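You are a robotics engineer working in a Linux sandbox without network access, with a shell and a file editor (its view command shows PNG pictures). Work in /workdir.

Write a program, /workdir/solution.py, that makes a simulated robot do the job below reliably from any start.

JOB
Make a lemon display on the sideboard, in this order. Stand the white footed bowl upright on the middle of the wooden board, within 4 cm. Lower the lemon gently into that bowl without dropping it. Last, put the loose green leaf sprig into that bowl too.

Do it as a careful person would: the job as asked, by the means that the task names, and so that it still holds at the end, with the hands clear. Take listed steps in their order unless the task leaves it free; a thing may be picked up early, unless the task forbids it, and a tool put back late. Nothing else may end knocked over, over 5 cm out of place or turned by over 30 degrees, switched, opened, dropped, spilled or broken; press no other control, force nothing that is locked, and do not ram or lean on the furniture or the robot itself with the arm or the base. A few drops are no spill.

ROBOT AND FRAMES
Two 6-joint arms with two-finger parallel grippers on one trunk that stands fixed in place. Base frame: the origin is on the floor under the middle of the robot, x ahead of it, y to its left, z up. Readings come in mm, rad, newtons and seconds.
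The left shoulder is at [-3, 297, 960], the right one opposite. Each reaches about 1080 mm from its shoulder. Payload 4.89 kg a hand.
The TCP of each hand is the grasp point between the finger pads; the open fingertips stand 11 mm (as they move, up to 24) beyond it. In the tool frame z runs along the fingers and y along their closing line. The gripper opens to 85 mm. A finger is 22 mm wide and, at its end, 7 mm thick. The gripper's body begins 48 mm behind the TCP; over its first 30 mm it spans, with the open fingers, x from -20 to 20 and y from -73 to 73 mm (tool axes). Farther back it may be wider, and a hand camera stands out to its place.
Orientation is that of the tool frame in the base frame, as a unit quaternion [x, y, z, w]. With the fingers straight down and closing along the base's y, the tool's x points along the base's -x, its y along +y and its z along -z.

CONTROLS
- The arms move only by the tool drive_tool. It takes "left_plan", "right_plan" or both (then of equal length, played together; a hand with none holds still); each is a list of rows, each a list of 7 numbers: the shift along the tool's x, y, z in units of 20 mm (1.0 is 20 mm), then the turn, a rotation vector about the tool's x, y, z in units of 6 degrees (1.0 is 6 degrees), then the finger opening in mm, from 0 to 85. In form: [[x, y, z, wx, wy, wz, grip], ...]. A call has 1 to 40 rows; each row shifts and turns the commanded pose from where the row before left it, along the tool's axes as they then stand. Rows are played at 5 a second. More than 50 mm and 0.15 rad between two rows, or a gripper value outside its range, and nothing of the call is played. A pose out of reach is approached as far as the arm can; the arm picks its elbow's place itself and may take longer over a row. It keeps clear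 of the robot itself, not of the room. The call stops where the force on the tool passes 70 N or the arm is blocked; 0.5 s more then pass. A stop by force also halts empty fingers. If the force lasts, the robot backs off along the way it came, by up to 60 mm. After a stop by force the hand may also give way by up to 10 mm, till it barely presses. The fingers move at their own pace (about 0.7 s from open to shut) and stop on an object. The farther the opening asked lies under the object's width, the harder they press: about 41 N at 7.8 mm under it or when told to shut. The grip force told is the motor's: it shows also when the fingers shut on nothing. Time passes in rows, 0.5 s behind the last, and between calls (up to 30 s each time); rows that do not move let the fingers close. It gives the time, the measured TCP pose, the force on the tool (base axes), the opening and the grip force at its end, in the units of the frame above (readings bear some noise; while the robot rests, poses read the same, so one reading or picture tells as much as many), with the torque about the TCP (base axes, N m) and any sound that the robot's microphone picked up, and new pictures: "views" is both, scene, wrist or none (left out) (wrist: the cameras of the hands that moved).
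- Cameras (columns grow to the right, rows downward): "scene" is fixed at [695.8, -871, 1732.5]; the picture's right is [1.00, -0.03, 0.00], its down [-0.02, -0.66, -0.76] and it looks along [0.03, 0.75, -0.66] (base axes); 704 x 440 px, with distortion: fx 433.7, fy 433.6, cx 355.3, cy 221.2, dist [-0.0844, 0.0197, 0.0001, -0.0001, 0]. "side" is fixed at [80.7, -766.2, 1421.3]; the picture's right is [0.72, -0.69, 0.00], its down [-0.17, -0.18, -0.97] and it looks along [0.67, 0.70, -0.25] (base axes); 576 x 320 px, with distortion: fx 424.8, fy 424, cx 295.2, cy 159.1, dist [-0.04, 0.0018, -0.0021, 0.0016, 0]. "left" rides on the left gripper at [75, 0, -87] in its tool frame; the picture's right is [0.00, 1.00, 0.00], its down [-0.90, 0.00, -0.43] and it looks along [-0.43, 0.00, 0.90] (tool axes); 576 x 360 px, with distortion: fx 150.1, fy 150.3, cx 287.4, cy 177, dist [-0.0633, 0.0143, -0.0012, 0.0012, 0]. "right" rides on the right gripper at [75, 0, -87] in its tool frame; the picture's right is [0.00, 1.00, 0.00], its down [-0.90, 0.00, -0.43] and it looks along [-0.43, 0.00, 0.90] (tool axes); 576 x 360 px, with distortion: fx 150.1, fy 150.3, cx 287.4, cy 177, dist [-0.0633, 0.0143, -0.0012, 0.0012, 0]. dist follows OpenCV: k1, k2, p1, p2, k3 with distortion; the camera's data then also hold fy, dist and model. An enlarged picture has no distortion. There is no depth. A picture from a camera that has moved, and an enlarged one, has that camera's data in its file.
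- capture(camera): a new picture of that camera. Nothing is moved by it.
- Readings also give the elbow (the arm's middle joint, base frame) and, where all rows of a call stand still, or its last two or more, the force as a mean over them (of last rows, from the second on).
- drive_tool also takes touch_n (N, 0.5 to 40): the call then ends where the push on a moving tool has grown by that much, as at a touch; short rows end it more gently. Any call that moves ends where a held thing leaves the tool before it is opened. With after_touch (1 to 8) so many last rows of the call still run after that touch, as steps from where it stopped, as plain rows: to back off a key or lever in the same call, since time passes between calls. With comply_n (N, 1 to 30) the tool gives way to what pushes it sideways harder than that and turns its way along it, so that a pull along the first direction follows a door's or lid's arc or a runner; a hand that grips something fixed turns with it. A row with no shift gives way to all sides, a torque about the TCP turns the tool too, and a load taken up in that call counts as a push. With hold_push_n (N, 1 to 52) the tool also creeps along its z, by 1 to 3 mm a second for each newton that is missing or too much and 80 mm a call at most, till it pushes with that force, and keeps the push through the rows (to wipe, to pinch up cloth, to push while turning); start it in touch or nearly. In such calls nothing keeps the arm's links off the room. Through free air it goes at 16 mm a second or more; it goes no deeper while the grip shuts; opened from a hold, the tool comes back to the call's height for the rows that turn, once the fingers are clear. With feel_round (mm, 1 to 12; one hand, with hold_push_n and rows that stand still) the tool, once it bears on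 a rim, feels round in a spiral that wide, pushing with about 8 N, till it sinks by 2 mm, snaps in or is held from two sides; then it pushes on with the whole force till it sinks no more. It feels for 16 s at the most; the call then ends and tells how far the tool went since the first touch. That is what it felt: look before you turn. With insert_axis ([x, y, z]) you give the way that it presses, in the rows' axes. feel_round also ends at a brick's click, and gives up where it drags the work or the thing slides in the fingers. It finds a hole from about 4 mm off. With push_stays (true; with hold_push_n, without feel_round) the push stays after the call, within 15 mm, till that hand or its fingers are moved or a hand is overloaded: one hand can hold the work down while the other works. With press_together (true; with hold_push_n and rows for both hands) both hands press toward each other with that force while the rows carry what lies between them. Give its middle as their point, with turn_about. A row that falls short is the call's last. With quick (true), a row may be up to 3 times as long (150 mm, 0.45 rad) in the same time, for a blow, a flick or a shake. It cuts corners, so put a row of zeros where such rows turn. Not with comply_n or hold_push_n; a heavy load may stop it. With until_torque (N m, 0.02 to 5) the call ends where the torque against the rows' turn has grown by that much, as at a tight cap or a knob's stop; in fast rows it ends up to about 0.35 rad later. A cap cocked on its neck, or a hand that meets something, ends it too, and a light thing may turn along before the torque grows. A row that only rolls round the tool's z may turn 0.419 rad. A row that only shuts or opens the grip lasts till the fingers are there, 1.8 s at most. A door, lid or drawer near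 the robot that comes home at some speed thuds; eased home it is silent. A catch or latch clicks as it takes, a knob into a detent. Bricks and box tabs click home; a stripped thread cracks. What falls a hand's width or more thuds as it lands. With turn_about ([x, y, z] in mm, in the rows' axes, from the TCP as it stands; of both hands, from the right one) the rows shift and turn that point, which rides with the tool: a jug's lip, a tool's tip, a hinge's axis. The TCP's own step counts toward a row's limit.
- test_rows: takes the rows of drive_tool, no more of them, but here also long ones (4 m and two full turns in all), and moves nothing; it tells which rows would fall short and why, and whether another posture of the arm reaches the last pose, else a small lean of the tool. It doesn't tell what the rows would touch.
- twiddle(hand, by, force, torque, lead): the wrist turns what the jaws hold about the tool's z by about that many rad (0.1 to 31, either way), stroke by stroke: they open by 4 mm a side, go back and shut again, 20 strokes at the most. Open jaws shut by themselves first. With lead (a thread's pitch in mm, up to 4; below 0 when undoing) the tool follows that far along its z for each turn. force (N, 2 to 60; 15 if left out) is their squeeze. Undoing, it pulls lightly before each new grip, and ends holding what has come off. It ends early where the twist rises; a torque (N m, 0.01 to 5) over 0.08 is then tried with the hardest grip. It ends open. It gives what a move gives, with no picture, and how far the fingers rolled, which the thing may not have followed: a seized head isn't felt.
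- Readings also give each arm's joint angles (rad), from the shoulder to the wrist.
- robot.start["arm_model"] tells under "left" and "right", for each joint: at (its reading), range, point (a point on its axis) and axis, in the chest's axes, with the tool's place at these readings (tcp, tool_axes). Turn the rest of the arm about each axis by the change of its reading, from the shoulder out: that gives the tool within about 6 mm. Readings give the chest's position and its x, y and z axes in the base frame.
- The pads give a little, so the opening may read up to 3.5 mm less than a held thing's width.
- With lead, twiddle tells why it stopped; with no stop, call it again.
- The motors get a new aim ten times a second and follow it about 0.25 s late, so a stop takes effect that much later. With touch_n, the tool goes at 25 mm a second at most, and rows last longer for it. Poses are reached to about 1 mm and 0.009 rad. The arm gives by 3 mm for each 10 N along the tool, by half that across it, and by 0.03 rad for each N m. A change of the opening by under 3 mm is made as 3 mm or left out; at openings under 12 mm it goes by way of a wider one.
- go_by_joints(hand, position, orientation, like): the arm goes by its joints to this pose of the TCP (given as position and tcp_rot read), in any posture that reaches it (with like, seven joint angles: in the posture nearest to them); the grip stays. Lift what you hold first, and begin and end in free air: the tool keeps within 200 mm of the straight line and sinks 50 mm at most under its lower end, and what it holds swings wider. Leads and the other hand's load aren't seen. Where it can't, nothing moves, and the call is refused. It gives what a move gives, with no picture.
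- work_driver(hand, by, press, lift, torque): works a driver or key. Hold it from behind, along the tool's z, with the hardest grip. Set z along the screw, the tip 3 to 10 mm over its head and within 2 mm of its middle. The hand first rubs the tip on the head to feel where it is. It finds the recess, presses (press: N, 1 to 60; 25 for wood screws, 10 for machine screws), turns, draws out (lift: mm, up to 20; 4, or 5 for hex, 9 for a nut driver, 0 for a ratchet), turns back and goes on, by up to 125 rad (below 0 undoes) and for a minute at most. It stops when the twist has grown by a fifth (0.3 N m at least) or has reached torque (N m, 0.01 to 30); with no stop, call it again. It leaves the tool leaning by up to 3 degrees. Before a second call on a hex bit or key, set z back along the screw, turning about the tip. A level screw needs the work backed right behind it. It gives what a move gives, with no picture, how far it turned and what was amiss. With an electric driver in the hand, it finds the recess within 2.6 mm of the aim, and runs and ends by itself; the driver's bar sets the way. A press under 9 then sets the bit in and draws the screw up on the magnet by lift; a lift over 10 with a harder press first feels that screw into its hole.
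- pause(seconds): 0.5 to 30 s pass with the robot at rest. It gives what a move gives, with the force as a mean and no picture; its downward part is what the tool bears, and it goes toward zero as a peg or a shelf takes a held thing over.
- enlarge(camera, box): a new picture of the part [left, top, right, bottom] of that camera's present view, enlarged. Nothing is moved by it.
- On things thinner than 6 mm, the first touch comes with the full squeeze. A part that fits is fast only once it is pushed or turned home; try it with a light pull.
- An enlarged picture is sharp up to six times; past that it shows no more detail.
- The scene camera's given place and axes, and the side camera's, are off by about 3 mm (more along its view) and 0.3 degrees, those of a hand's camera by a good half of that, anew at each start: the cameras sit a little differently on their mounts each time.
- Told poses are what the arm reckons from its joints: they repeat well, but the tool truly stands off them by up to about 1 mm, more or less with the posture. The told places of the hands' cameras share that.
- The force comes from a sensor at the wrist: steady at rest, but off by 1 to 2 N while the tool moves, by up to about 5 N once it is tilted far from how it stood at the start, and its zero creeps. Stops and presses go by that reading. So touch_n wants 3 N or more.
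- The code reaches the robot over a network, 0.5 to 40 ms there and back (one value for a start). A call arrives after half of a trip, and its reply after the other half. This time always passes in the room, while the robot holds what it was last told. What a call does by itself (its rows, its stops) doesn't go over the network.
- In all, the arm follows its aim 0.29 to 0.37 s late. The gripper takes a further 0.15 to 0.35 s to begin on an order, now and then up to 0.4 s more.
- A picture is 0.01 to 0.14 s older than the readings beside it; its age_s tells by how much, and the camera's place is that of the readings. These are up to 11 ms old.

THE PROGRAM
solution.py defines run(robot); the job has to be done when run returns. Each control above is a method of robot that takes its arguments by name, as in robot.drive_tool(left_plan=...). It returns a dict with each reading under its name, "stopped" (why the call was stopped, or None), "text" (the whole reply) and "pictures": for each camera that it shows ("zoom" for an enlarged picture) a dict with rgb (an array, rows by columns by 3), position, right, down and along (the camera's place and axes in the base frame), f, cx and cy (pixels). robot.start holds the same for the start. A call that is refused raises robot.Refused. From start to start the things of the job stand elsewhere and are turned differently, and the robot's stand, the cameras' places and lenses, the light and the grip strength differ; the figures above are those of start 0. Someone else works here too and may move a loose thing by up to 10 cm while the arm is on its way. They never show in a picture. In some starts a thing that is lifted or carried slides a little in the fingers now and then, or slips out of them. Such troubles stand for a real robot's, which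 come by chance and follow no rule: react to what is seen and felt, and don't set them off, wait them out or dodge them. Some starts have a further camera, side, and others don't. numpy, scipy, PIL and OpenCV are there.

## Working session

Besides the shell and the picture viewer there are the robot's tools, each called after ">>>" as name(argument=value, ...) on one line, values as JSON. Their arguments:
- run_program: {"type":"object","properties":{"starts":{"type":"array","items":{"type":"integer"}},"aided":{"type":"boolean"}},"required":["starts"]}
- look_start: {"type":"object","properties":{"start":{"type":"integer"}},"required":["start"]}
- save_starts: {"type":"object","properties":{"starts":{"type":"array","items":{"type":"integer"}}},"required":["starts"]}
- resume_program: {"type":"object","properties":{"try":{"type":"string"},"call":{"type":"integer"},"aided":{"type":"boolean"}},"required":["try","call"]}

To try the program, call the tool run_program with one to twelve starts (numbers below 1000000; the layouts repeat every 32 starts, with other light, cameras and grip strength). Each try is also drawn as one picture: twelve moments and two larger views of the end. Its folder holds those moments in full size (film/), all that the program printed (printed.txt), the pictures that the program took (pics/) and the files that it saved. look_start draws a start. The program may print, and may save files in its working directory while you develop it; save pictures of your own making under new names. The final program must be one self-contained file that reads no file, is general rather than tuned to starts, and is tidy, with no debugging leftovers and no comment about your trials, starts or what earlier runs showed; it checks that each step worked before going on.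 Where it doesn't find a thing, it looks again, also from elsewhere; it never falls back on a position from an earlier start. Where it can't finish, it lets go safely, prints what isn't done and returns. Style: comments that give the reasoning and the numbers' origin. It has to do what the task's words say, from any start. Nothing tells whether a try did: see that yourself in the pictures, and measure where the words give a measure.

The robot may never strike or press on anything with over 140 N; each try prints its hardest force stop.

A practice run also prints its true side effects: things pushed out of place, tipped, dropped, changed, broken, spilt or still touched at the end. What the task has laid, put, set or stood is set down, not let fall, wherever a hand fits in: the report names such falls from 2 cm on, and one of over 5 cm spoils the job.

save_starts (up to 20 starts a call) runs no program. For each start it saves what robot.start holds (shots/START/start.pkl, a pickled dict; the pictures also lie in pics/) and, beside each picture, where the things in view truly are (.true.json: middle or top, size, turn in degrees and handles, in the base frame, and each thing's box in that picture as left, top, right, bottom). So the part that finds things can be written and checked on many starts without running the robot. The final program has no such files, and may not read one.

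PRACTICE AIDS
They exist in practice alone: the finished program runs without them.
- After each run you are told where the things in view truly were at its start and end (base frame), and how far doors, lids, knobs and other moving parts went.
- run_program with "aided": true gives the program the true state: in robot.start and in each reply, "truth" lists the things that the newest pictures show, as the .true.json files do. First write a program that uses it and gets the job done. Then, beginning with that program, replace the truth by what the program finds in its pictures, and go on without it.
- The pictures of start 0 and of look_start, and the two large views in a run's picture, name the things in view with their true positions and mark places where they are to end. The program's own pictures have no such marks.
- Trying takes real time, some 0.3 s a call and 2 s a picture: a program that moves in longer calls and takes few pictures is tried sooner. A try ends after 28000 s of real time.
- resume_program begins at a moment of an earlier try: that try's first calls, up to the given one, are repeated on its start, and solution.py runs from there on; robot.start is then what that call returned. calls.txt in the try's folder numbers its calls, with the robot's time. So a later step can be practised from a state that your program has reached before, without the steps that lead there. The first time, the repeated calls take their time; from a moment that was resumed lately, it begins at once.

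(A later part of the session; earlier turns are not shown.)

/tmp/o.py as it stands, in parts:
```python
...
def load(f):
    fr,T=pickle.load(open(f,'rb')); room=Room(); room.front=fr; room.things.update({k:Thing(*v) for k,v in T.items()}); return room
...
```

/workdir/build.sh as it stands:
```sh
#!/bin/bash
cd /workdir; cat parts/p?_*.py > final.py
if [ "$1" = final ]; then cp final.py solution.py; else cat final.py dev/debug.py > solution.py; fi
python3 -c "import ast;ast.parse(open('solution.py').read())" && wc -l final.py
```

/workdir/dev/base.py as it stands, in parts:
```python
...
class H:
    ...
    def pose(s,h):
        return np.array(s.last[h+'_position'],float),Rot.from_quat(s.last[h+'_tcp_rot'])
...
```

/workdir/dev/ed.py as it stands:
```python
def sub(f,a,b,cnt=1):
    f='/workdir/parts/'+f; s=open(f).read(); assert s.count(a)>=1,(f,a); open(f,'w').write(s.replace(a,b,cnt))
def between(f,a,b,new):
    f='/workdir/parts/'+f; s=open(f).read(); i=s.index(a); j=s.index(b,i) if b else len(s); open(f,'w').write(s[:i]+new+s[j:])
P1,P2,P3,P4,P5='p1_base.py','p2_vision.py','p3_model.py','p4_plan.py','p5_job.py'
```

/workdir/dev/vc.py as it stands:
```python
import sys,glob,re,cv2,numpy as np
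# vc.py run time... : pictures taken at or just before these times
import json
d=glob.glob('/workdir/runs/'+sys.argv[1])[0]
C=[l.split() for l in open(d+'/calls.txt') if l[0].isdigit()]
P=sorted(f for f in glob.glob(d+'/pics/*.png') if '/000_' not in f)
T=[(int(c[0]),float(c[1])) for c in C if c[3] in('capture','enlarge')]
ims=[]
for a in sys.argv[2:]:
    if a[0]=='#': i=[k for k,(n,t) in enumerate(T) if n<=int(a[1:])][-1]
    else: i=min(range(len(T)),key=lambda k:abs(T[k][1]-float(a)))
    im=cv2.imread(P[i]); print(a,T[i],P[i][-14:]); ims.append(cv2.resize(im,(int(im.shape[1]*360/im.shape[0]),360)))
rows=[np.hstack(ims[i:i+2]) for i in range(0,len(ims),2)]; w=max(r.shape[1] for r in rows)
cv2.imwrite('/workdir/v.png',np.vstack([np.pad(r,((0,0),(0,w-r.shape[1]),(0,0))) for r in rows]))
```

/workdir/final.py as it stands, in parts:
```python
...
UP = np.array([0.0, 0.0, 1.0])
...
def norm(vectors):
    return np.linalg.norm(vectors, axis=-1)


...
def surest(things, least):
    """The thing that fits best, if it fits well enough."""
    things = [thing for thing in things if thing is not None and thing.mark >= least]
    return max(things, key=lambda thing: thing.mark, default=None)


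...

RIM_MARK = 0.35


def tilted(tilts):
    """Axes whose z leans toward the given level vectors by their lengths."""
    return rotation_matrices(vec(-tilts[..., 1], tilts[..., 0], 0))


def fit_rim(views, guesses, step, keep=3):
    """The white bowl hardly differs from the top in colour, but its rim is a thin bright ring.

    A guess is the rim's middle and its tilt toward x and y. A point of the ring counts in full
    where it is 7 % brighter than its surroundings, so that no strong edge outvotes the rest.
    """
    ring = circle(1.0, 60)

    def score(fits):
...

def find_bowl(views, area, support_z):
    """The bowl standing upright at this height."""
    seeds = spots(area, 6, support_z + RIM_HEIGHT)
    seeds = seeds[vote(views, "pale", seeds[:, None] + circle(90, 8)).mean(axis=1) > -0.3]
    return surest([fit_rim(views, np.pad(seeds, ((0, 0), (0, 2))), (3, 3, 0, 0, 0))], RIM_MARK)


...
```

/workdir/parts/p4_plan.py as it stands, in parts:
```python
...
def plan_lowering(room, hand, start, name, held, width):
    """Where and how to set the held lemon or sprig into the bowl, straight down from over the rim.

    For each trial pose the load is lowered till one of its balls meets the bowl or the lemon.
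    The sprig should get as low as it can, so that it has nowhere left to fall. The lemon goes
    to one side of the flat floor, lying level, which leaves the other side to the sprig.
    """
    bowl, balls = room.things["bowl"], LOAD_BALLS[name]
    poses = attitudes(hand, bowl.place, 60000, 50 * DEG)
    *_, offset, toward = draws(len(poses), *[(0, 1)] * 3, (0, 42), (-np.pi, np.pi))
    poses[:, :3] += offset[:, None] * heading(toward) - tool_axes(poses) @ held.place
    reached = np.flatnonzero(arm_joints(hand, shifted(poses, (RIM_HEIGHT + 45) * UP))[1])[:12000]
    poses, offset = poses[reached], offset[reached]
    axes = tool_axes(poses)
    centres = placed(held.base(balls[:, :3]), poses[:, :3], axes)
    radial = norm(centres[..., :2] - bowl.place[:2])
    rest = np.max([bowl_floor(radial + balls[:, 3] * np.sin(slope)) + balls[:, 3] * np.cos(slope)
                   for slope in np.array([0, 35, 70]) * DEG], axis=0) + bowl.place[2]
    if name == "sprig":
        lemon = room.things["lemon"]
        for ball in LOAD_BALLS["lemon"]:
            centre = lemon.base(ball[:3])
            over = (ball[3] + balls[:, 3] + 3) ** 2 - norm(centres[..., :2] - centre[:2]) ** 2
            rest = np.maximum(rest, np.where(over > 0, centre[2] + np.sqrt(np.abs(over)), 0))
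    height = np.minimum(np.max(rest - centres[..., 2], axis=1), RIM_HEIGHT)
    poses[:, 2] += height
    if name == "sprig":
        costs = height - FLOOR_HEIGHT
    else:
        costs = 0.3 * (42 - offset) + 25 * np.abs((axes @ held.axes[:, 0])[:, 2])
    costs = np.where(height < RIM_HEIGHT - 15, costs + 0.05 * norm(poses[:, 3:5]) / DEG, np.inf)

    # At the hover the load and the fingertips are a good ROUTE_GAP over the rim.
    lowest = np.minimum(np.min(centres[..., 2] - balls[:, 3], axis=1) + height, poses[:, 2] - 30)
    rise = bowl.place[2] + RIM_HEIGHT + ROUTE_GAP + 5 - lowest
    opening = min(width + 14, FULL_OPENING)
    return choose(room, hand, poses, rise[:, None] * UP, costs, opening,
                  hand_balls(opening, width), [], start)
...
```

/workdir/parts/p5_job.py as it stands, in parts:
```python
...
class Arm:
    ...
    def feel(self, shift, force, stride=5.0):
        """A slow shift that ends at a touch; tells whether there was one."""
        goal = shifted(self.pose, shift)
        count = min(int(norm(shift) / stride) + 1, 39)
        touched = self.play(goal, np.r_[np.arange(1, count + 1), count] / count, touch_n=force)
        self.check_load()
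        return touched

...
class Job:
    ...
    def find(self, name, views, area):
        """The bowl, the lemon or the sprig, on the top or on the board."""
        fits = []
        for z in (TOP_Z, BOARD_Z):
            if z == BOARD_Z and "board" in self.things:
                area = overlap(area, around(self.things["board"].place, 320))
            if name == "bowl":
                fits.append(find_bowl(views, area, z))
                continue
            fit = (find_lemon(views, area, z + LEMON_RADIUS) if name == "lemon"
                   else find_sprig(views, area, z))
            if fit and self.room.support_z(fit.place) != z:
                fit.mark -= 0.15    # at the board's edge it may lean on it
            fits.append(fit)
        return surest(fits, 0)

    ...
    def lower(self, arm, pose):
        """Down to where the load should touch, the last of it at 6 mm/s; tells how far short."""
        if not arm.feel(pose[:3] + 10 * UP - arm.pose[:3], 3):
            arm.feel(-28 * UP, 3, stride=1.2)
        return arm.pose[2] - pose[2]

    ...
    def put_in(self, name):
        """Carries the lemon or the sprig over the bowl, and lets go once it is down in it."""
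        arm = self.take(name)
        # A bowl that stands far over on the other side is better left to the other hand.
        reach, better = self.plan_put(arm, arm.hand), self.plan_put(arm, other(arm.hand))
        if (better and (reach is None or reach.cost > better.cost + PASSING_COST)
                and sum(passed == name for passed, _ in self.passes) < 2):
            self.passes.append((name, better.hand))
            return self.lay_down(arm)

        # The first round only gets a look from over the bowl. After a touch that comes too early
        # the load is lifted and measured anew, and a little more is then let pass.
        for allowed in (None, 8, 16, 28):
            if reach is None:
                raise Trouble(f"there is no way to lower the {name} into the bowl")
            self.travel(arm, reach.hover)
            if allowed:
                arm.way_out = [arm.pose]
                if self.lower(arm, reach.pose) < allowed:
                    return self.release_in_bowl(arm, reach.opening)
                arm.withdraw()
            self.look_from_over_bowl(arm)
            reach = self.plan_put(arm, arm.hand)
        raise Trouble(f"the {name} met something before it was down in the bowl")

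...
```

```bash
cd /workdir/dev && python3 - <<'E'
import pickle,numpy as np
np.set_printoptions(precision=2,suppress=True)
R=pickle.load(open('/tmp/rim.pkl','rb'))
for nv in (1,2,3,4,6):
    A=np.array([r[3] for r in R if r[2]==nv])
    if len(A): print(nv,len(A),*['| %s %s'%(np.sort(A[:,k,0])[:4],np.sort(A[:,k,1])[-2:]) for k in (0,3)])
from ed import *
between(P2,'RIM_MARK = 0.35','def tilted','')
sub(P2,'def fit_rim(','''# Marks of a fitted rim: chance fits to the room's edges stay under the first. The second will do
# for the best fit of a wide search if that falls just where the bowl is expected.
RIM_MARK, EXPECTED_RIM_MARK = 0.35, 0.2


def fit_rim(''')
sub(P2,'''def find_bowl(views, area, support_z):
    """The bowl standing upright at this height."""''','''def find_bowl(views, area, support_z, expected):
    """The bowl standing upright at this height; expected is where it last was, if that is known."""''')
sub(P2,'''    return surest([fit_rim(views, np.pad(seeds, ((0, 0), (0, 2))), (3, 3, 0, 0, 0))], RIM_MARK)''',
'''    bowl = fit_rim(views, np.pad(seeds, ((0, 0), (0, 2))), (3, 3, 0, 0, 0))
    as_expected = bowl and expected and norm(bowl.place - expected.place) < 15
    return surest([bowl], EXPECTED_RIM_MARK if as_expected else RIM_MARK)''')
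sub(P5,'find_bowl(views, area, z))','find_bowl(views, area, z, self.things.get("bowl")))')
E
grep -h "lowering sprig\|lowered" ../runs/015_start{23,28,26,25}/log.txt | cut -c1-100 | tail -30
```

```text
1 27 | [0.45 0.51 0.55 0.6 ] [0.29 0.3 ] | [0.57 0.6  0.6  0.6 ] [0.27 0.3 ]
2 25 | [0.36 0.41 0.51 0.57] [0.26 0.26] | [0.33 0.51 0.6  0.6 ] [0.27 0.28]
3 52 | [0.22 0.28 0.29 0.31] [0.25 0.33] | [0.24 0.26 0.3  0.36] [0.22 0.61]
4 18 | [0.47 0.5  0.5  0.54] [0.25 0.28] | [0.51 0.51 0.51 0.52] [0.29 0.29]
6 44 | [0.44 0.46 0.47 0.48] [0.28 0.28] | [0.49 0.51 0.58 0.59] [0.28 0.31]
145.7 lowered short 4.1
189.7 lowering sprig left cost 36 [ 745.  -66. 1084.] [   3.  -30. -126.]
189.7 lowering sprig right cost 44 [ 767.  -71. 1090.] [  29.  -30. -112.]
204.2 lowering sprig left cost 28 [ 745.  -67. 1072.] [   7.  -26. -136.]
212.4 lowered short 14.2
217.3 lowering sprig left cost 28 [ 747.  -71. 1077.] [   3.  -30. -126.]
225.6 lowered short 16.4
230.3 lowering sprig left cost 29 [ 746.  -69. 1075.] [   7.  -26. -136.]
238.2 lowered short 16.5
131.1 lowered short 4.7
171.1 lowering sprig left cost 43 [ 702.   80. 1093.] [  -9.  -43. -146.]
171.1 lowering sprig right cost 54 [ 771.   96. 1110.] [10. 31. 51.]
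184.4 lowering sprig left cost 30 [ 698.   83. 1088.] [ -14.  -35. -154.]
192.5 lowered short 13.5
197.4 lowering sprig left cost 30 [ 698.   85. 1089.] [ -14.  -35. -154.]
203.8 lowered short 15.6
277.0 lowered short 4.9
319.3 lowering sprig left cost 26 [ 748.    4. 1071.] [ -0. -19.  26.]
319.3 lowering sprig right cost 39 [ 805.   -4. 1093.] [ 27. -10. 142.]
330.6 lowering sprig left cost 24 [ 755.   -4. 1073.] [  1. -26.  36.]
338.6 lowered short 23.3
343.1 lowering sprig left cost 24 [ 755.   -4. 1073.] [  1. -26.  36.]
349.8 lowered short 17.2
354.4 lowering sprig left cost 24 [ 755.   -3. 1073.] [  1. -26.  36.]
362.2 lowered short 15.7
126.6 lowered short 4.6
171.0 lowering sprig left cost 55 [ 760.    1. 1101.] [ 17.  -9. -59.]
171.0 lowering sprig right cost 51 [ 760.    1. 1101.] [ 17.  -9. -59.]
184.1 lowering sprig left cost 45 [ 766.   11. 1107.] [ 22. -16. -54.]
197.4 lowered short -14.9
```

```bash
cd /workdir/dev && for s in 23 28 26; do grep -B2 "lowered short [12][0-9]" ../runs/015_start$s/log.txt | grep "#" | cut -c1-110; grep "inlemon\|find bowl" ../runs/015_start$s/log.txt | tail -6 | head -2| cut -c1-100; done; grep -n " 19[2-7]\.[0-9] s" ../runs/015_start28/calls.txt | tr '\n' ' '; python3 vc.py 015_start28 184.35 184.7 197.35 197.7
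```

```text
207.6   #112 l 4  [ 745.  -67. 1182.] F [ 0. -0.  0.] w 32.5 24.8  
212.4   #113 l 21 3 [ 745.  -67. 1087.] F [ 0. -0.  0.] w 32.5 24.9 stopped in row 21 (left hand): TOUCH 
220.7   #118 l 4  [ 747.  -72. 1188.] F [ 0.  0. -0.] w 32.5 25.2  
225.6   #119 l 22 3 [ 747.  -71. 1094.] F [ 0.  1. -0.] w 31.9 24.8 stopped in row 22 (left hand): TOUCH 
233.5   #124 l 4  [ 746.  -69. 1183.] F [-0. -1.  0.] w 31.9 25.0  
238.2   #125 l 21 3 [ 746.  -69. 1092.] F [ 1.  1. -0.] w 31.9 25.0 stopped in row 21 (left hand): TOUCH 
217.3 inlemon [ 776.   31. 1060.] m0.84 err [-2.  1.  0.]
230.3 find bowl [770. -14. 936.] m0.41 err [ 2. -7.  0.] tilt 0.0/0 t0.2
187.7   #98 l 4  [ 698.   83. 1197.] F [0. 0. 1.] w 33.2 38.7  
192.5   #99 l 21 3 [ 699.   83. 1101.] F [0. 0. 2.] w 33.2 39.1 stopped in row 21 (left hand): TOUCH 
203.8   #104 l 21 3 [ 697.   85. 1104.] F [ 0. -0.  1.] w 33.2 38.5 stopped in row 21 (left hand): TOUCH 
184.4 inlemon [ 757.  152. 1060.] m0.92 err [2. 4. 2.]
197.4 find bowl [750. 119. 936.] m0.52 err [-4. -1.  0.] tilt 0.0/0 t0.2
334.0   #201 l 4  [ 755.   -4. 1184.] F [-0. -0. -0.] w 34.4 21.7  
338.6   #202 l 22 3 [ 756.   -4. 1097.] F [ 0. -0.  0.] w 34.4 22.2 stopped in row 21 (left hand): TOUCH 
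349.8   #207 l 22 3 [ 754.   -4. 1091.] F [1. 0. 1.] w 34.4 21.9 stopped in row 22 (left hand): TOUCH 
357.3   #212 l 2  [ 755.   -4. 1184.] F [ 0.  0. -0.] w 34.4 22.1  
362.2   #213 l 22 3 [ 755.   -3. 1089.] F [0. 0. 0.] w 34.4 22.2 stopped in row 22 (left hand): TOUCH 
343.1 inlemon [ 819.   89. 1060.] m0.78 err [-4. -1.  0.]
354.4 find bowl [793.  45. 936.] m0.70 err [-4. -1.  0.] tilt 0.0/0 t0.2
99:99 192.5 s drive_tool 100:100 197.4 s drive_tool 101:101 197.4 s capture 102:102 197.5 s capture 103:103 197.6 s enlarge 184.35 (95, 184.4) s/117_left.png
184.7 (96, 184.6) /118_right.png
197.35 (101, 197.4) s/124_left.png
197.7 (103, 197.6) s/126_zoom.png
```

View /workdir/v.png

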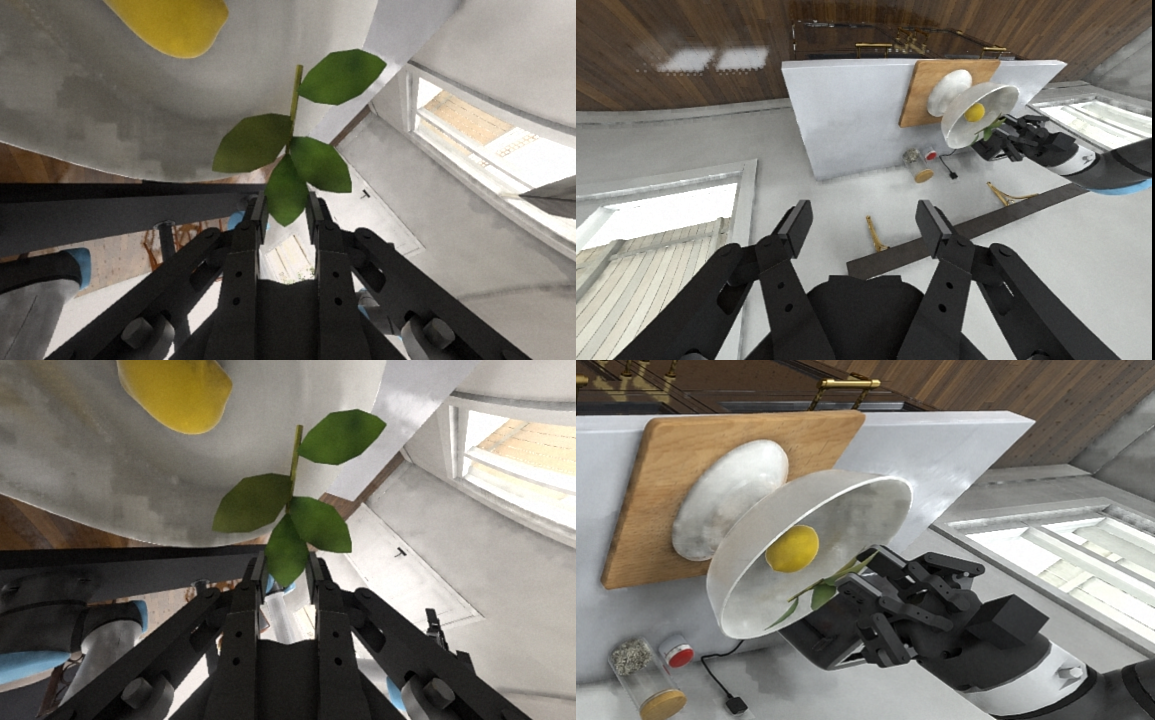

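```bash
cd /workdir/dev && python3 - <<'E'
from ed import *
sub(P4,'''    radial = norm(centres[..., :2] - bowl.place[:2])
''','''    radial = norm(centres[..., :2] - bowl.place[:2]) + 4    # the bowl's place is known to 4 mm
''')
sub(P4,'(0, 42), (-np.pi, np.pi))','(0, 50), (-np.pi, np.pi))')
sub(P4,'0.3 * (42 - offset)','0.4 * (50 - offset)')
sub(P5,'(None, 8, 16, 28)','(None, 14, 20, 28)')
sub(P5,'''        if not arm.feel(pose[:3] + 10 * UP - arm.pose[:3], 3):
            arm.feel(-28 * UP, 3, stride=1.2)''','''        if not arm.feel(pose[:3] + 22 * UP - arm.pose[:3], 3):
            arm.feel(-44 * UP, 3, stride=1.2)''')
E
cd .. && ./build.sh
```

```text
1455 final.py
```

>>> run_program(starts=[26,33,30,31,35,36,37,38,40,41,44,47], aided=true)

```text
start 26: the program ran to its end; ended at 235 s after 117 calls; force stops 0; side effects: none; picture: runs/019_start26/film.png
truly, at the start (base frame, mm): footed bowl middle [952.0, -337.0, 1005.0], turned 82.0 degrees; chopping board top [794.0, 45.0, 936.0], turned 85.0 degrees; lemon middle [644.0, 568.0, 943.0], turned 41.0 degrees; leaf sprig middle [717.0, 350.0, 921.0], turned -172.0 degrees
truly, at the end (base frame, mm): footed bowl middle [792.0, 42.0, 1027.0], turned 85.0 degrees; chopping board top [794.0, 45.0, 936.0], turned 85.0 degrees; lemon middle [742.0, 40.0, 1060.0], turned 83.0 degrees; leaf sprig middle [810.0, 29.0, 1043.0], turned -83.0 degrees
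truly, parts that move: right sideboard drawer slides from 0 (shut) to 330 (open) mm: 0 at the start, 0 to 0 on the way, 0 at the end; dial turns from 0 (shut) to 355 (open) degrees: 0 at the start, 0 to 0 on the way, 0 at the end; toaster lever slides from 0 (shut) to 76 (open) mm: -0 at the start, -0 to -0 on the way, -0 at the end; left sideboard drawer slides from 0 (shut) to 330 (open) mm: 0 at the start, 0 to 0 on the way, 0 at the end; toaster browning dial turns from 0 (shut) to 250 (open) degrees: 100 at the start, 100 to 100 on the way, 100 at the end; toaster cancel button slides from 0 (shut) to 2 (open) mm: -0 at the start, -0 to -0 on the way, -0 at the end
Done: the bowl stands 6 mm from the board's middle, with the lemon and the sprig in it.
time 234.2 calls 117

start 33: the program ran to its end; ended at 353 s after 169 calls; force stops 0; side effects: leaf sprig was let fall 3 cm into its place; picture: runs/019_start33/film.png
truly, at the start (base frame, mm): footed bowl middle [1022.0, -456.0, 1005.0], turned -1.0 degrees; chopping board top [866.0, -125.0, 936.0], turned 91.0 degrees; lemon middle [881.0, 130.0, 942.0], turned 163.0 degrees; leaf sprig middle [721.0, 274.0, 921.0], turned -16.0 degrees
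truly, at the end (base frame, mm): footed bowl middle [865.0, -127.0, 1027.0], turned 1.0 degrees; chopping board top [866.0, -125.0, 936.0], turned 91.0 degrees; lemon middle [906.0, -157.0, 1060.0], turned -100.0 degrees; leaf sprig middle [856.0, -113.0, 1043.0], turned 97.0 degrees
truly, parts that move: right sideboard drawer slides from 0 (shut) to 330 (open) mm: 0 at the start, 0 to 0 on the way, 0 at the end; dial turns from 0 (shut) to 355 (open) degrees: 0 at the start, 0 to 0 on the way, 0 at the end; toaster cancel button slides from 0 (shut) to 2 (open) mm: -0 at the start, -0 to -0 on the way, -0 at the end; toaster browning dial turns from 0 (shut) to 250 (open) degrees: 100 at the start, 100 to 100 on the way, 100 at the end; toaster lever slides from 0 (shut) to 76 (open) mm: -0 at the start, -0 to -0 on the way, -0 at the end; left sideboard drawer slides from 0 (shut) to 330 (open) mm: 0 at the start, 0 to 0 on the way, 0 at the end
Done: the bowl stands 6 mm from the board's middle, with the lemon and the sprig in it.
time 352.8 calls 169

start 30: the program ran to its end; ended at 245 s after 110 calls; force stops 0; side effects: none; picture: runs/019_start30/film.png
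truly, at the start (base frame, mm): footed bowl middle [944.0, -272.0, 1005.0], turned 88.0 degrees; chopping board top [810.0, 78.0, 936.0], turned 161.0 degrees; lemon middle [732.0, 413.0, 942.0], turned -4.0 degrees; leaf sprig middle [796.0, 506.0, 921.0], turned 98.0 degrees
truly, at the end (base frame, mm): footed bowl middle [811.0, 68.0, 1027.0], turned 87.0 degrees; chopping board top [810.0, 78.0, 936.0], turned 162.0 degrees; lemon middle [835.0, 78.0, 1060.0], turned -37.0 degrees; leaf sprig middle [793.0, 38.0, 1056.0], turned -9.0 degrees
truly, parts that move: right sideboard drawer slides from 0 (shut) to 330 (open) mm: 0 at the start, 0 to 0 on the way, 0 at the end; dial turns from 0 (shut) to 355 (open) degrees: 0 at the start, 0 to 0 on the way, 0 at the end; toaster lever slides from 0 (shut) to 76 (open) mm: -0 at the start, -0 to -0 on the way, -0 at the end; toaster browning dial turns from 0 (shut) to 250 (open) degrees: 100 at the start, 100 to 100 on the way, 100 at the end; left sideboard drawer slides from 0 (shut) to 330 (open) mm: 0 at the start, 0 to 0 on the way, 0 at the end; toaster cancel button slides from 0 (shut) to 2 (open) mm: -0 at the start, -0 to -0 on the way, -0 at the end
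Done: the bowl stands 8 mm from the board's middle, with the lemon and the sprig in it.
time 244.5 calls 110

start 31: the program ran to its end; ended at 225 s after 112 calls; force stops 0; side effects: none; picture: runs/019_start31/film.png
truly, at the start (base frame, mm): footed bowl middle [765.0, -365.0, 1005.0], turned -176.0 degrees; chopping board top [773.0, -80.0, 936.0], turned 0.0 degrees; lemon middle [853.0, 395.0, 943.0], turned 62.0 degrees; leaf sprig middle [761.0, 386.0, 921.0], turned -7.0 degrees
truly, at the end (base frame, mm): footed bowl middle [774.0, -76.0, 1027.0], turned -178.0 degrees; lemon middle [749.0, -43.0, 1060.0], turned 5.0 degrees; leaf sprig middle [789.0, -92.0, 1043.0], turned -96.0 degrees
truly, parts that move: right sideboard drawer slides from 0 (shut) to 330 (open) mm: 0 at the start, 0 to 0 on the way, 0 at the end; toaster cancel button slides from 0 (shut) to 2 (open) mm: -0 at the start, -0 to -0 on the way, -0 at the end; toaster browning dial turns from 0 (shut) to 250 (open) degrees: 100 at the start, 100 to 100 on the way, 100 at the end; toaster lever slides from 0 (shut) to 76 (open) mm: -0 at the start, -0 to -0 on the way, -0 at the end; dial turns from 0 (shut) to 355 (open) degrees: 0 at the start, 0 to 0 on the way, 0 at the end; left sideboard drawer slides from 0 (shut) to 330 (open) mm: 0 at the start, 0 to 0 on the way, 0 at the end
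Done: the bowl stands 5 mm from the board's middle, with the lemon and the sprig in it.
time 224.5 calls 112

start 35: the program ran to its end; ended at 218 s after 110 calls; force stops 0; side effects: none; picture: runs/019_start35/film.png
truly, at the start (base frame, mm): footed bowl middle [945.0, -397.0, 1005.0], turned -53.0 degrees; chopping board top [752.0, 60.0, 936.0], turned -178.0 degrees; lemon middle [777.0, 354.0, 943.0], turned 87.0 degrees; leaf sprig middle [658.0, 540.0, 921.0], turned -94.0 degrees
truly, at the end (base frame, mm): footed bowl middle [751.0, 58.0, 1027.0], turned -57.0 degrees; chopping board top [752.0, 60.0, 936.0], turned -178.0 degrees; lemon middle [752.0, 98.0, 1060.0], turned 145.0 degrees; leaf sprig middle [754.0, 38.0, 1043.0], turned -125.0 degrees
truly, parts that move: right sideboard drawer slides from 0 (shut) to 330 (open) mm: 0 at the start, 0 to 0 on the way, 0 at the end; dial turns from 0 (shut) to 355 (open) degrees: 0 at the start, 0 to 0 on the way, 0 at the end; toaster browning dial turns from 0 (shut) to 250 (open) degrees: 100 at the start, 100 to 100 on the way, 100 at the end; toaster lever slides from 0 (shut) to 76 (open) mm: -0 at the start, -0 to -0 on the way, -0 at the end; left sideboard drawer slides from 0 (shut) to 330 (open) mm: 0 at the start, 0 to 0 on the way, 0 at the end; toaster cancel button slides from 0 (shut) to 2 (open) mm: -0 at the start, -0 to -0 on the way, -0 at the end
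Done: the bowl stands 6 mm from the board's middle, with the lemon and the sprig in it.
time 216.9 calls 110

start 36: the program ran to its end; ended at 250 s after 119 calls; force stops 0; side effects: none; picture: runs/019_start36/film.png
truly, at the start (base frame, mm): footed bowl middle [875.0, -404.0, 1005.0], turned 15.0 degrees; chopping board top [750.0, -26.0, 936.0], turned -177.0 degrees; lemon middle [1046.0, 318.0, 943.0], turned -49.0 degrees; leaf sprig middle [782.0, 364.0, 921.0], turned 75.0 degrees
truly, at the end (base frame, mm): footed bowl middle [752.0, -27.0, 1027.0], turned 10.0 degrees; chopping board top [750.0, -26.0, 936.0], turned -177.0 degrees; lemon middle [794.0, -40.0, 1060.0], turned -91.0 degrees; leaf sprig middle [721.0, -35.0, 1044.0], turned -107.0 degrees
truly, parts that move: right sideboard drawer slides from 0 (shut) to 330 (open) mm: 0 at the start, 0 to 0 on the way, 0 at the end; toaster lever slides from 0 (shut) to 76 (open) mm: -0 at the start, -0 to -0 on the way, -0 at the end; toaster cancel button slides from 0 (shut) to 2 (open) mm: -0 at the start, -0 to -0 on the way, -0 at the end; toaster browning dial turns from 0 (shut) to 250 (open) degrees: 100 at the start, 100 to 100 on the way, 100 at the end; dial turns from 0 (shut) to 355 (open) degrees: 0 at the start, 0 to 0 on the way, 0 at the end; left sideboard drawer slides from 0 (shut) to 330 (open) mm: 0 at the start, 0 to 0 on the way, 0 at the end
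Done: the bowl stands 5 mm from the board's middle, with the lemon and the sprig in it.
time 249.7 calls 119

start 37: the program ran to its end; ended at 246 s after 113 calls; force stops 0; side effects: none; picture: runs/019_start37/film.png
truly, at the start (base frame, mm): footed bowl middle [911.0, -352.0, 1005.0], turned -92.0 degrees; chopping board top [739.0, 40.0, 936.0], turned -89.0 degrees; lemon middle [962.0, 192.0, 943.0], turned -128.0 degrees; leaf sprig middle [740.0, 416.0, 921.0], turned 144.0 degrees
truly, at the end (base frame, mm): footed bowl middle [745.0, 26.0, 1027.0], turned -93.0 degrees; chopping board top [739.0, 40.0, 936.0], turned -89.0 degrees; lemon middle [794.0, 56.0, 1060.0], turned -105.0 degrees; leaf sprig middle [731.0, 15.0, 1042.0], turned 172.0 degrees
truly, parts that move: right sideboard drawer slides from 0 (shut) to 330 (open) mm: 0 at the start, 0 to 0 on the way, 0 at the end; dial turns from 0 (shut) to 355 (open) degrees: 0 at the start, 0 to 0 on the way, 0 at the end; toaster lever slides from 0 (shut) to 76 (open) mm: -0 at the start, -0 to -0 on the way, -0 at the end; left sideboard drawer slides from 0 (shut) to 330 (open) mm: 0 at the start, 0 to 0 on the way, 0 at the end; toaster cancel button slides from 0 (shut) to 2 (open) mm: -0 at the start, -0 to -0 on the way, -0 at the end; toaster browning dial turns from 0 (shut) to 250 (open) degrees: 100 at the start, 100 to 100 on the way, 100 at the end
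Done: the bowl stands 12 mm from the board's middle, with the lemon and the sprig in it.
time 245.2 calls 113

start 38: the program ran to its end; ended at 230 s after 116 calls; force stops 0; side effects: none; picture: runs/019_start38/film.png
truly, at the start (base frame, mm): footed bowl middle [971.0, -304.0, 1005.0], turned 10.0 degrees; chopping board top [833.0, 5.0, 936.0], turned -174.0 degrees; lemon middle [1061.0, 247.0, 944.0], turned -92.0 degrees; leaf sprig middle [765.0, 507.0, 921.0], turned -69.0 degrees
truly, at the end (base frame, mm): footed bowl middle [839.0, 3.0, 1027.0], turned 12.0 degrees; chopping board top [833.0, 5.0, 936.0], turned -174.0 degrees; lemon middle [868.0, -26.0, 1060.0], turned -93.0 degrees; leaf sprig middle [804.0, 1.0, 1050.0], turned -70.0 degrees
truly, parts that move: right sideboard drawer slides from 0 (shut) to 330 (open) mm: 0 at the start, 0 to 0 on the way, 0 at the end; dial turns from 0 (shut) to 355 (open) degrees: 0.1 at the start, 0.1 to 0.1 on the way, 0.1 at the end; toaster browning dial turns from 0 (shut) to 250 (open) degrees: 100 at the start, 100 to 100 on the way, 100 at the end; toaster cancel button slides from 0 (shut) to 2 (open) mm: -0 at the start, -0 to -0 on the way, -0 at the end; toaster lever slides from 0 (shut) to 76 (open) mm: -0 at the start, -0 to -0 on the way, -0 at the end; left sideboard drawer slides from 0 (shut) to 330 (open) mm: 0 at the start, 0 to 0 on the way, 0 at the end
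Done: the bowl stands 3 mm from the board's middle, with the lemon and the sprig in it.
time 229.1 calls 116

start 40: the program ran to its end; ended at 239 s after 116 calls; force stops 0; side effects: none; picture: runs/019_start40/film.png
truly, at the start (base frame, mm): footed bowl middle [827.0, -340.0, 1005.0], turned 153.0 degrees; chopping board top [808.0, 108.0, 936.0], turned -86.0 degrees; lemon middle [781.0, 411.0, 942.0], turned 83.0 degrees; leaf sprig middle [710.0, 497.0, 921.0], turned -90.0 degrees
truly, at the end (base frame, mm): footed bowl middle [811.0, 105.0, 1027.0], turned 154.0 degrees; chopping board top [808.0, 108.0, 936.0], turned -86.0 degrees; lemon middle [761.0, 112.0, 1059.0], turned 47.0 degrees; leaf sprig middle [827.0, 98.0, 1042.0], turned -66.0 degrees
truly, parts that move: right sideboard drawer slides from 0 (shut) to 330 (open) mm: 0 at the start, 0 to 0 on the way, 0 at the end; dial turns from 0 (shut) to 355 (open) degrees: 0 at the start, 0 to 0 on the way, 0 at the end; toaster browning dial turns from 0 (shut) to 250 (open) degrees: 100 at the start, 100 to 100 on the way, 100 at the end; toaster lever slides from 0 (shut) to 76 (open) mm: -0 at the start, -0 to -0 on the way, -0 at the end; left sideboard drawer slides from 0 (shut) to 330 (open) mm: 0 at the start, 0 to 0 on the way, 0 at the end; toaster cancel button slides from 0 (shut) to 2 (open) mm: -0 at the start, -0 to -0 on the way, -0 at the end
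Done: the bowl stands 11 mm from the board's middle, with the lemon and the sprig in it.
time 238.1 calls 116

start 41: the program ran to its end; ended at 229 s after 106 calls; force stops 0; side effects: none; picture: runs/019_start41/film.png
truly, at the start (base frame, mm): footed bowl middle [792.0, -398.0, 1005.0], turned 160.0 degrees; chopping board top [787.0, 35.0, 936.0], turned 177.0 degrees; lemon middle [735.0, 369.0, 943.0], turned -105.0 degrees; leaf sprig middle [763.0, 306.0, 921.0], turned 163.0 degrees
truly, at the end (base frame, mm): footed bowl middle [785.0, 31.0, 1027.0], turned 163.0 degrees; chopping board top [787.0, 35.0, 936.0], turned 177.0 degrees; lemon middle [749.0, 63.0, 1060.0], turned -88.0 degrees; leaf sprig middle [791.0, 16.0, 1042.0], turned -122.0 degrees
truly, parts that move: right sideboard drawer slides from 0 (shut) to 330 (open) mm: 0 at the start, 0 to 0 on the way, 0 at the end; dial turns from 0 (shut) to 355 (open) degrees: 0 at the start, 0 to 0 on the way, 0 at the end; toaster lever slides from 0 (shut) to 76 (open) mm: -0 at the start, -0 to -0 on the way, -0 at the end; toaster browning dial turns from 0 (shut) to 250 (open) degrees: 100 at the start, 100 to 100 on the way, 100 at the end; left sideboard drawer slides from 0 (shut) to 330 (open) mm: 0 at the start, 0 to 0 on the way, 0 at the end; toaster cancel button slides from 0 (shut) to 2 (open) mm: -0 at the start, -0 to -0 on the way, -0 at the end
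Done: the bowl stands 9 mm from the board's middle, with the lemon and the sprig in it.
time 228.1 calls 106

start 44: the program ran to its end; ended at 233 s after 115 calls; force stops 0; side effects: none; picture: runs/019_start44/film.png
truly, at the start (base frame, mm): footed bowl middle [803.0, -345.0, 1005.0], turned -93.0 degrees; chopping board top [712.0, -15.0, 936.0], turned -95.0 degrees; lemon middle [745.0, 353.0, 943.0], turned 75.0 degrees; leaf sprig middle [668.0, 480.0, 921.0], turned -103.0 degrees
truly, at the end (base frame, mm): footed bowl middle [718.0, -17.0, 1027.0], turned -91.0 degrees; lemon middle [682.0, 14.0, 1060.0], turned 38.0 degrees; leaf sprig middle [723.0, -35.0, 1043.0], turned -124.0 degrees
truly, parts that move: right sideboard drawer slides from 0 (shut) to 330 (open) mm: 0 at the start, 0 to 0 on the way, 0 at the end; dial turns from 0 (shut) to 355 (open) degrees: 0 at the start, 0 to 0 on the way, 0 at the end; toaster lever slides from 0 (shut) to 76 (open) mm: -0 at the start, -0 to -0 on the way, -0 at the end; toaster browning dial turns from 0 (shut) to 250 (open) degrees: 100 at the start, 100 to 100 on the way, 100 at the end; left sideboard drawer slides from 0 (shut) to 330 (open) mm: 0 at the start, 0 to 0 on the way, 0 at the end; toaster cancel button slides from 0 (shut) to 2 (open) mm: -0 at the start, -0 to -0 on the way, -0 at the end
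Done: the bowl stands 3 mm from the board's middle, with the lemon and the sprig in it.
time 232.0 calls 115

start 47: the program ran to its end; ended at 231 s after 122 calls; force stops 0; side effects: none; picture: runs/019_start47/film.png
truly, at the start (base frame, mm): footed bowl middle [767.0, -430.0, 1005.0], turned 179.0 degrees; chopping board top [760.0, -10.0, 936.0], turned 90.0 degrees; lemon middle [950.0, 331.0, 943.0], turned 49.0 degrees; leaf sprig middle [691.0, 487.0, 921.0], turned 178.0 degrees
truly, at the end (base frame, mm): footed bowl middle [766.0, -9.0, 1027.0], turned -164.0 degrees; chopping board top [760.0, -10.0, 936.0], turned 90.0 degrees; lemon middle [793.0, -38.0, 1059.0], turned -46.0 degrees; leaf sprig middle [733.0, -11.0, 1048.0], turned -71.0 degrees
truly, parts that move: right sideboard drawer slides from 0 (shut) to 330 (open) mm: 0 at the start, 0 to 0 on the way, 0 at the end; dial turns from 0 (shut) to 355 (open) degrees: 0 at the start, 0 to 0 on the way, 0 at the end; toaster lever slides from 0 (shut) to 76 (open) mm: -0 at the start, -0 to -0 on the way, -0 at the end; toaster cancel button slides from 0 (shut) to 2 (open) mm: -0 at the start, -0 to -0 on the way, -0 at the end; toaster browning dial turns from 0 (shut) to 250 (open) degrees: 100 at the start, 100 to 100 on the way, 100 at the end; left sideboard drawer slides from 0 (shut) to 330 (open) mm: 0 at the start, 0 to 0 on the way, 0 at the end
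Done: the bowl stands 3 mm from the board's middle, with the lemon and the sprig in it.
time 229.9 calls 122
```

```bash
cd /workdir; wc -l parts/*; python3 dev/sm.py 019 | head -80
```

```text
  156 parts/p1_base.py
  345 parts/p2_vision.py
  198 parts/p3_model.py
  261 parts/p4_plan.py
  495 parts/p5_job.py
 1455 total
019_start26 bowl 0.32/12 board 0.56/9 sprig 0.47/8 lemon 0.73/3 held 0.37/4 gap 9 low -1.0 -8.6
019_start30 bowl 0.42/10 board 0.57/4 lemon 0.70/6 sprig 0.58/4 held 0.43/6 gap 7 low 7.1 -9.6
     109.0 #55 l 1 [730. 415. 943.] F [-0. -0. -0.] w 65.1 2.4 stopped in row 1 (left hand): the held thing left the tool 
019_start31 bowl 0.47/8 board 0.63/6 lemon 0.63/4 sprig 0.61/2 held 0.54/5 gap 9 low 1.0 -3.2
019_start33 bowl 0.35/7 board 0.67/16 lemon 0.58/5 sprig 0.62/3 held 0.35/5 gap 3 low 0.7 5.3 -0.8 -4.3
     26.8:bowlNone
019_start35 bowl 0.43/8 board 0.57/7 sprig 0.63/4 lemon 0.62/2 held 0.53/5 gap 8 low 2.6 11.7
019_start36 bowl 0.52/5 board 0.58/6 sprig 0.63/4 lemon 0.55/6 held 0.49/5 gap 9 low -3.7 -14.4
019_start37 bowl 0.38/6 board 0.60/3 sprig 0.71/2 lemon 0.51/8 held 0.44/13 gap 8 low -0.2 9.4
019_start38 bowl 0.27/11 board 0.59/4 lemon 0.46/7 sprig 0.52/2 held 0.40/14 gap 8 low 1.3 -1.6
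019_start40 bowl 0.42/7 board 0.56/10 sprig 0.52/3 lemon 0.65/3 held 0.48/5 gap 7 low -0.6 -14.7
019_start41 bowl 0.40/7 board 0.67/4 lemon 0.64/6 sprig 0.65/1 held 0.48/4 gap 8 low 2.7 -6.6
     178.4:sprigNone
019_start44 bowl 0.44/9 board 0.67/9 lemon 0.64/7 sprig 0.62/7 held 0.47/7 gap 9 low -0.5 8.0
019_start47 bowl 0.30/4 board 0.60/5 lemon 0.53/2 sprig 0.46/2 held 0.38/16 gap 7 low 4.1 -3.0
     48.5:heldNone
```

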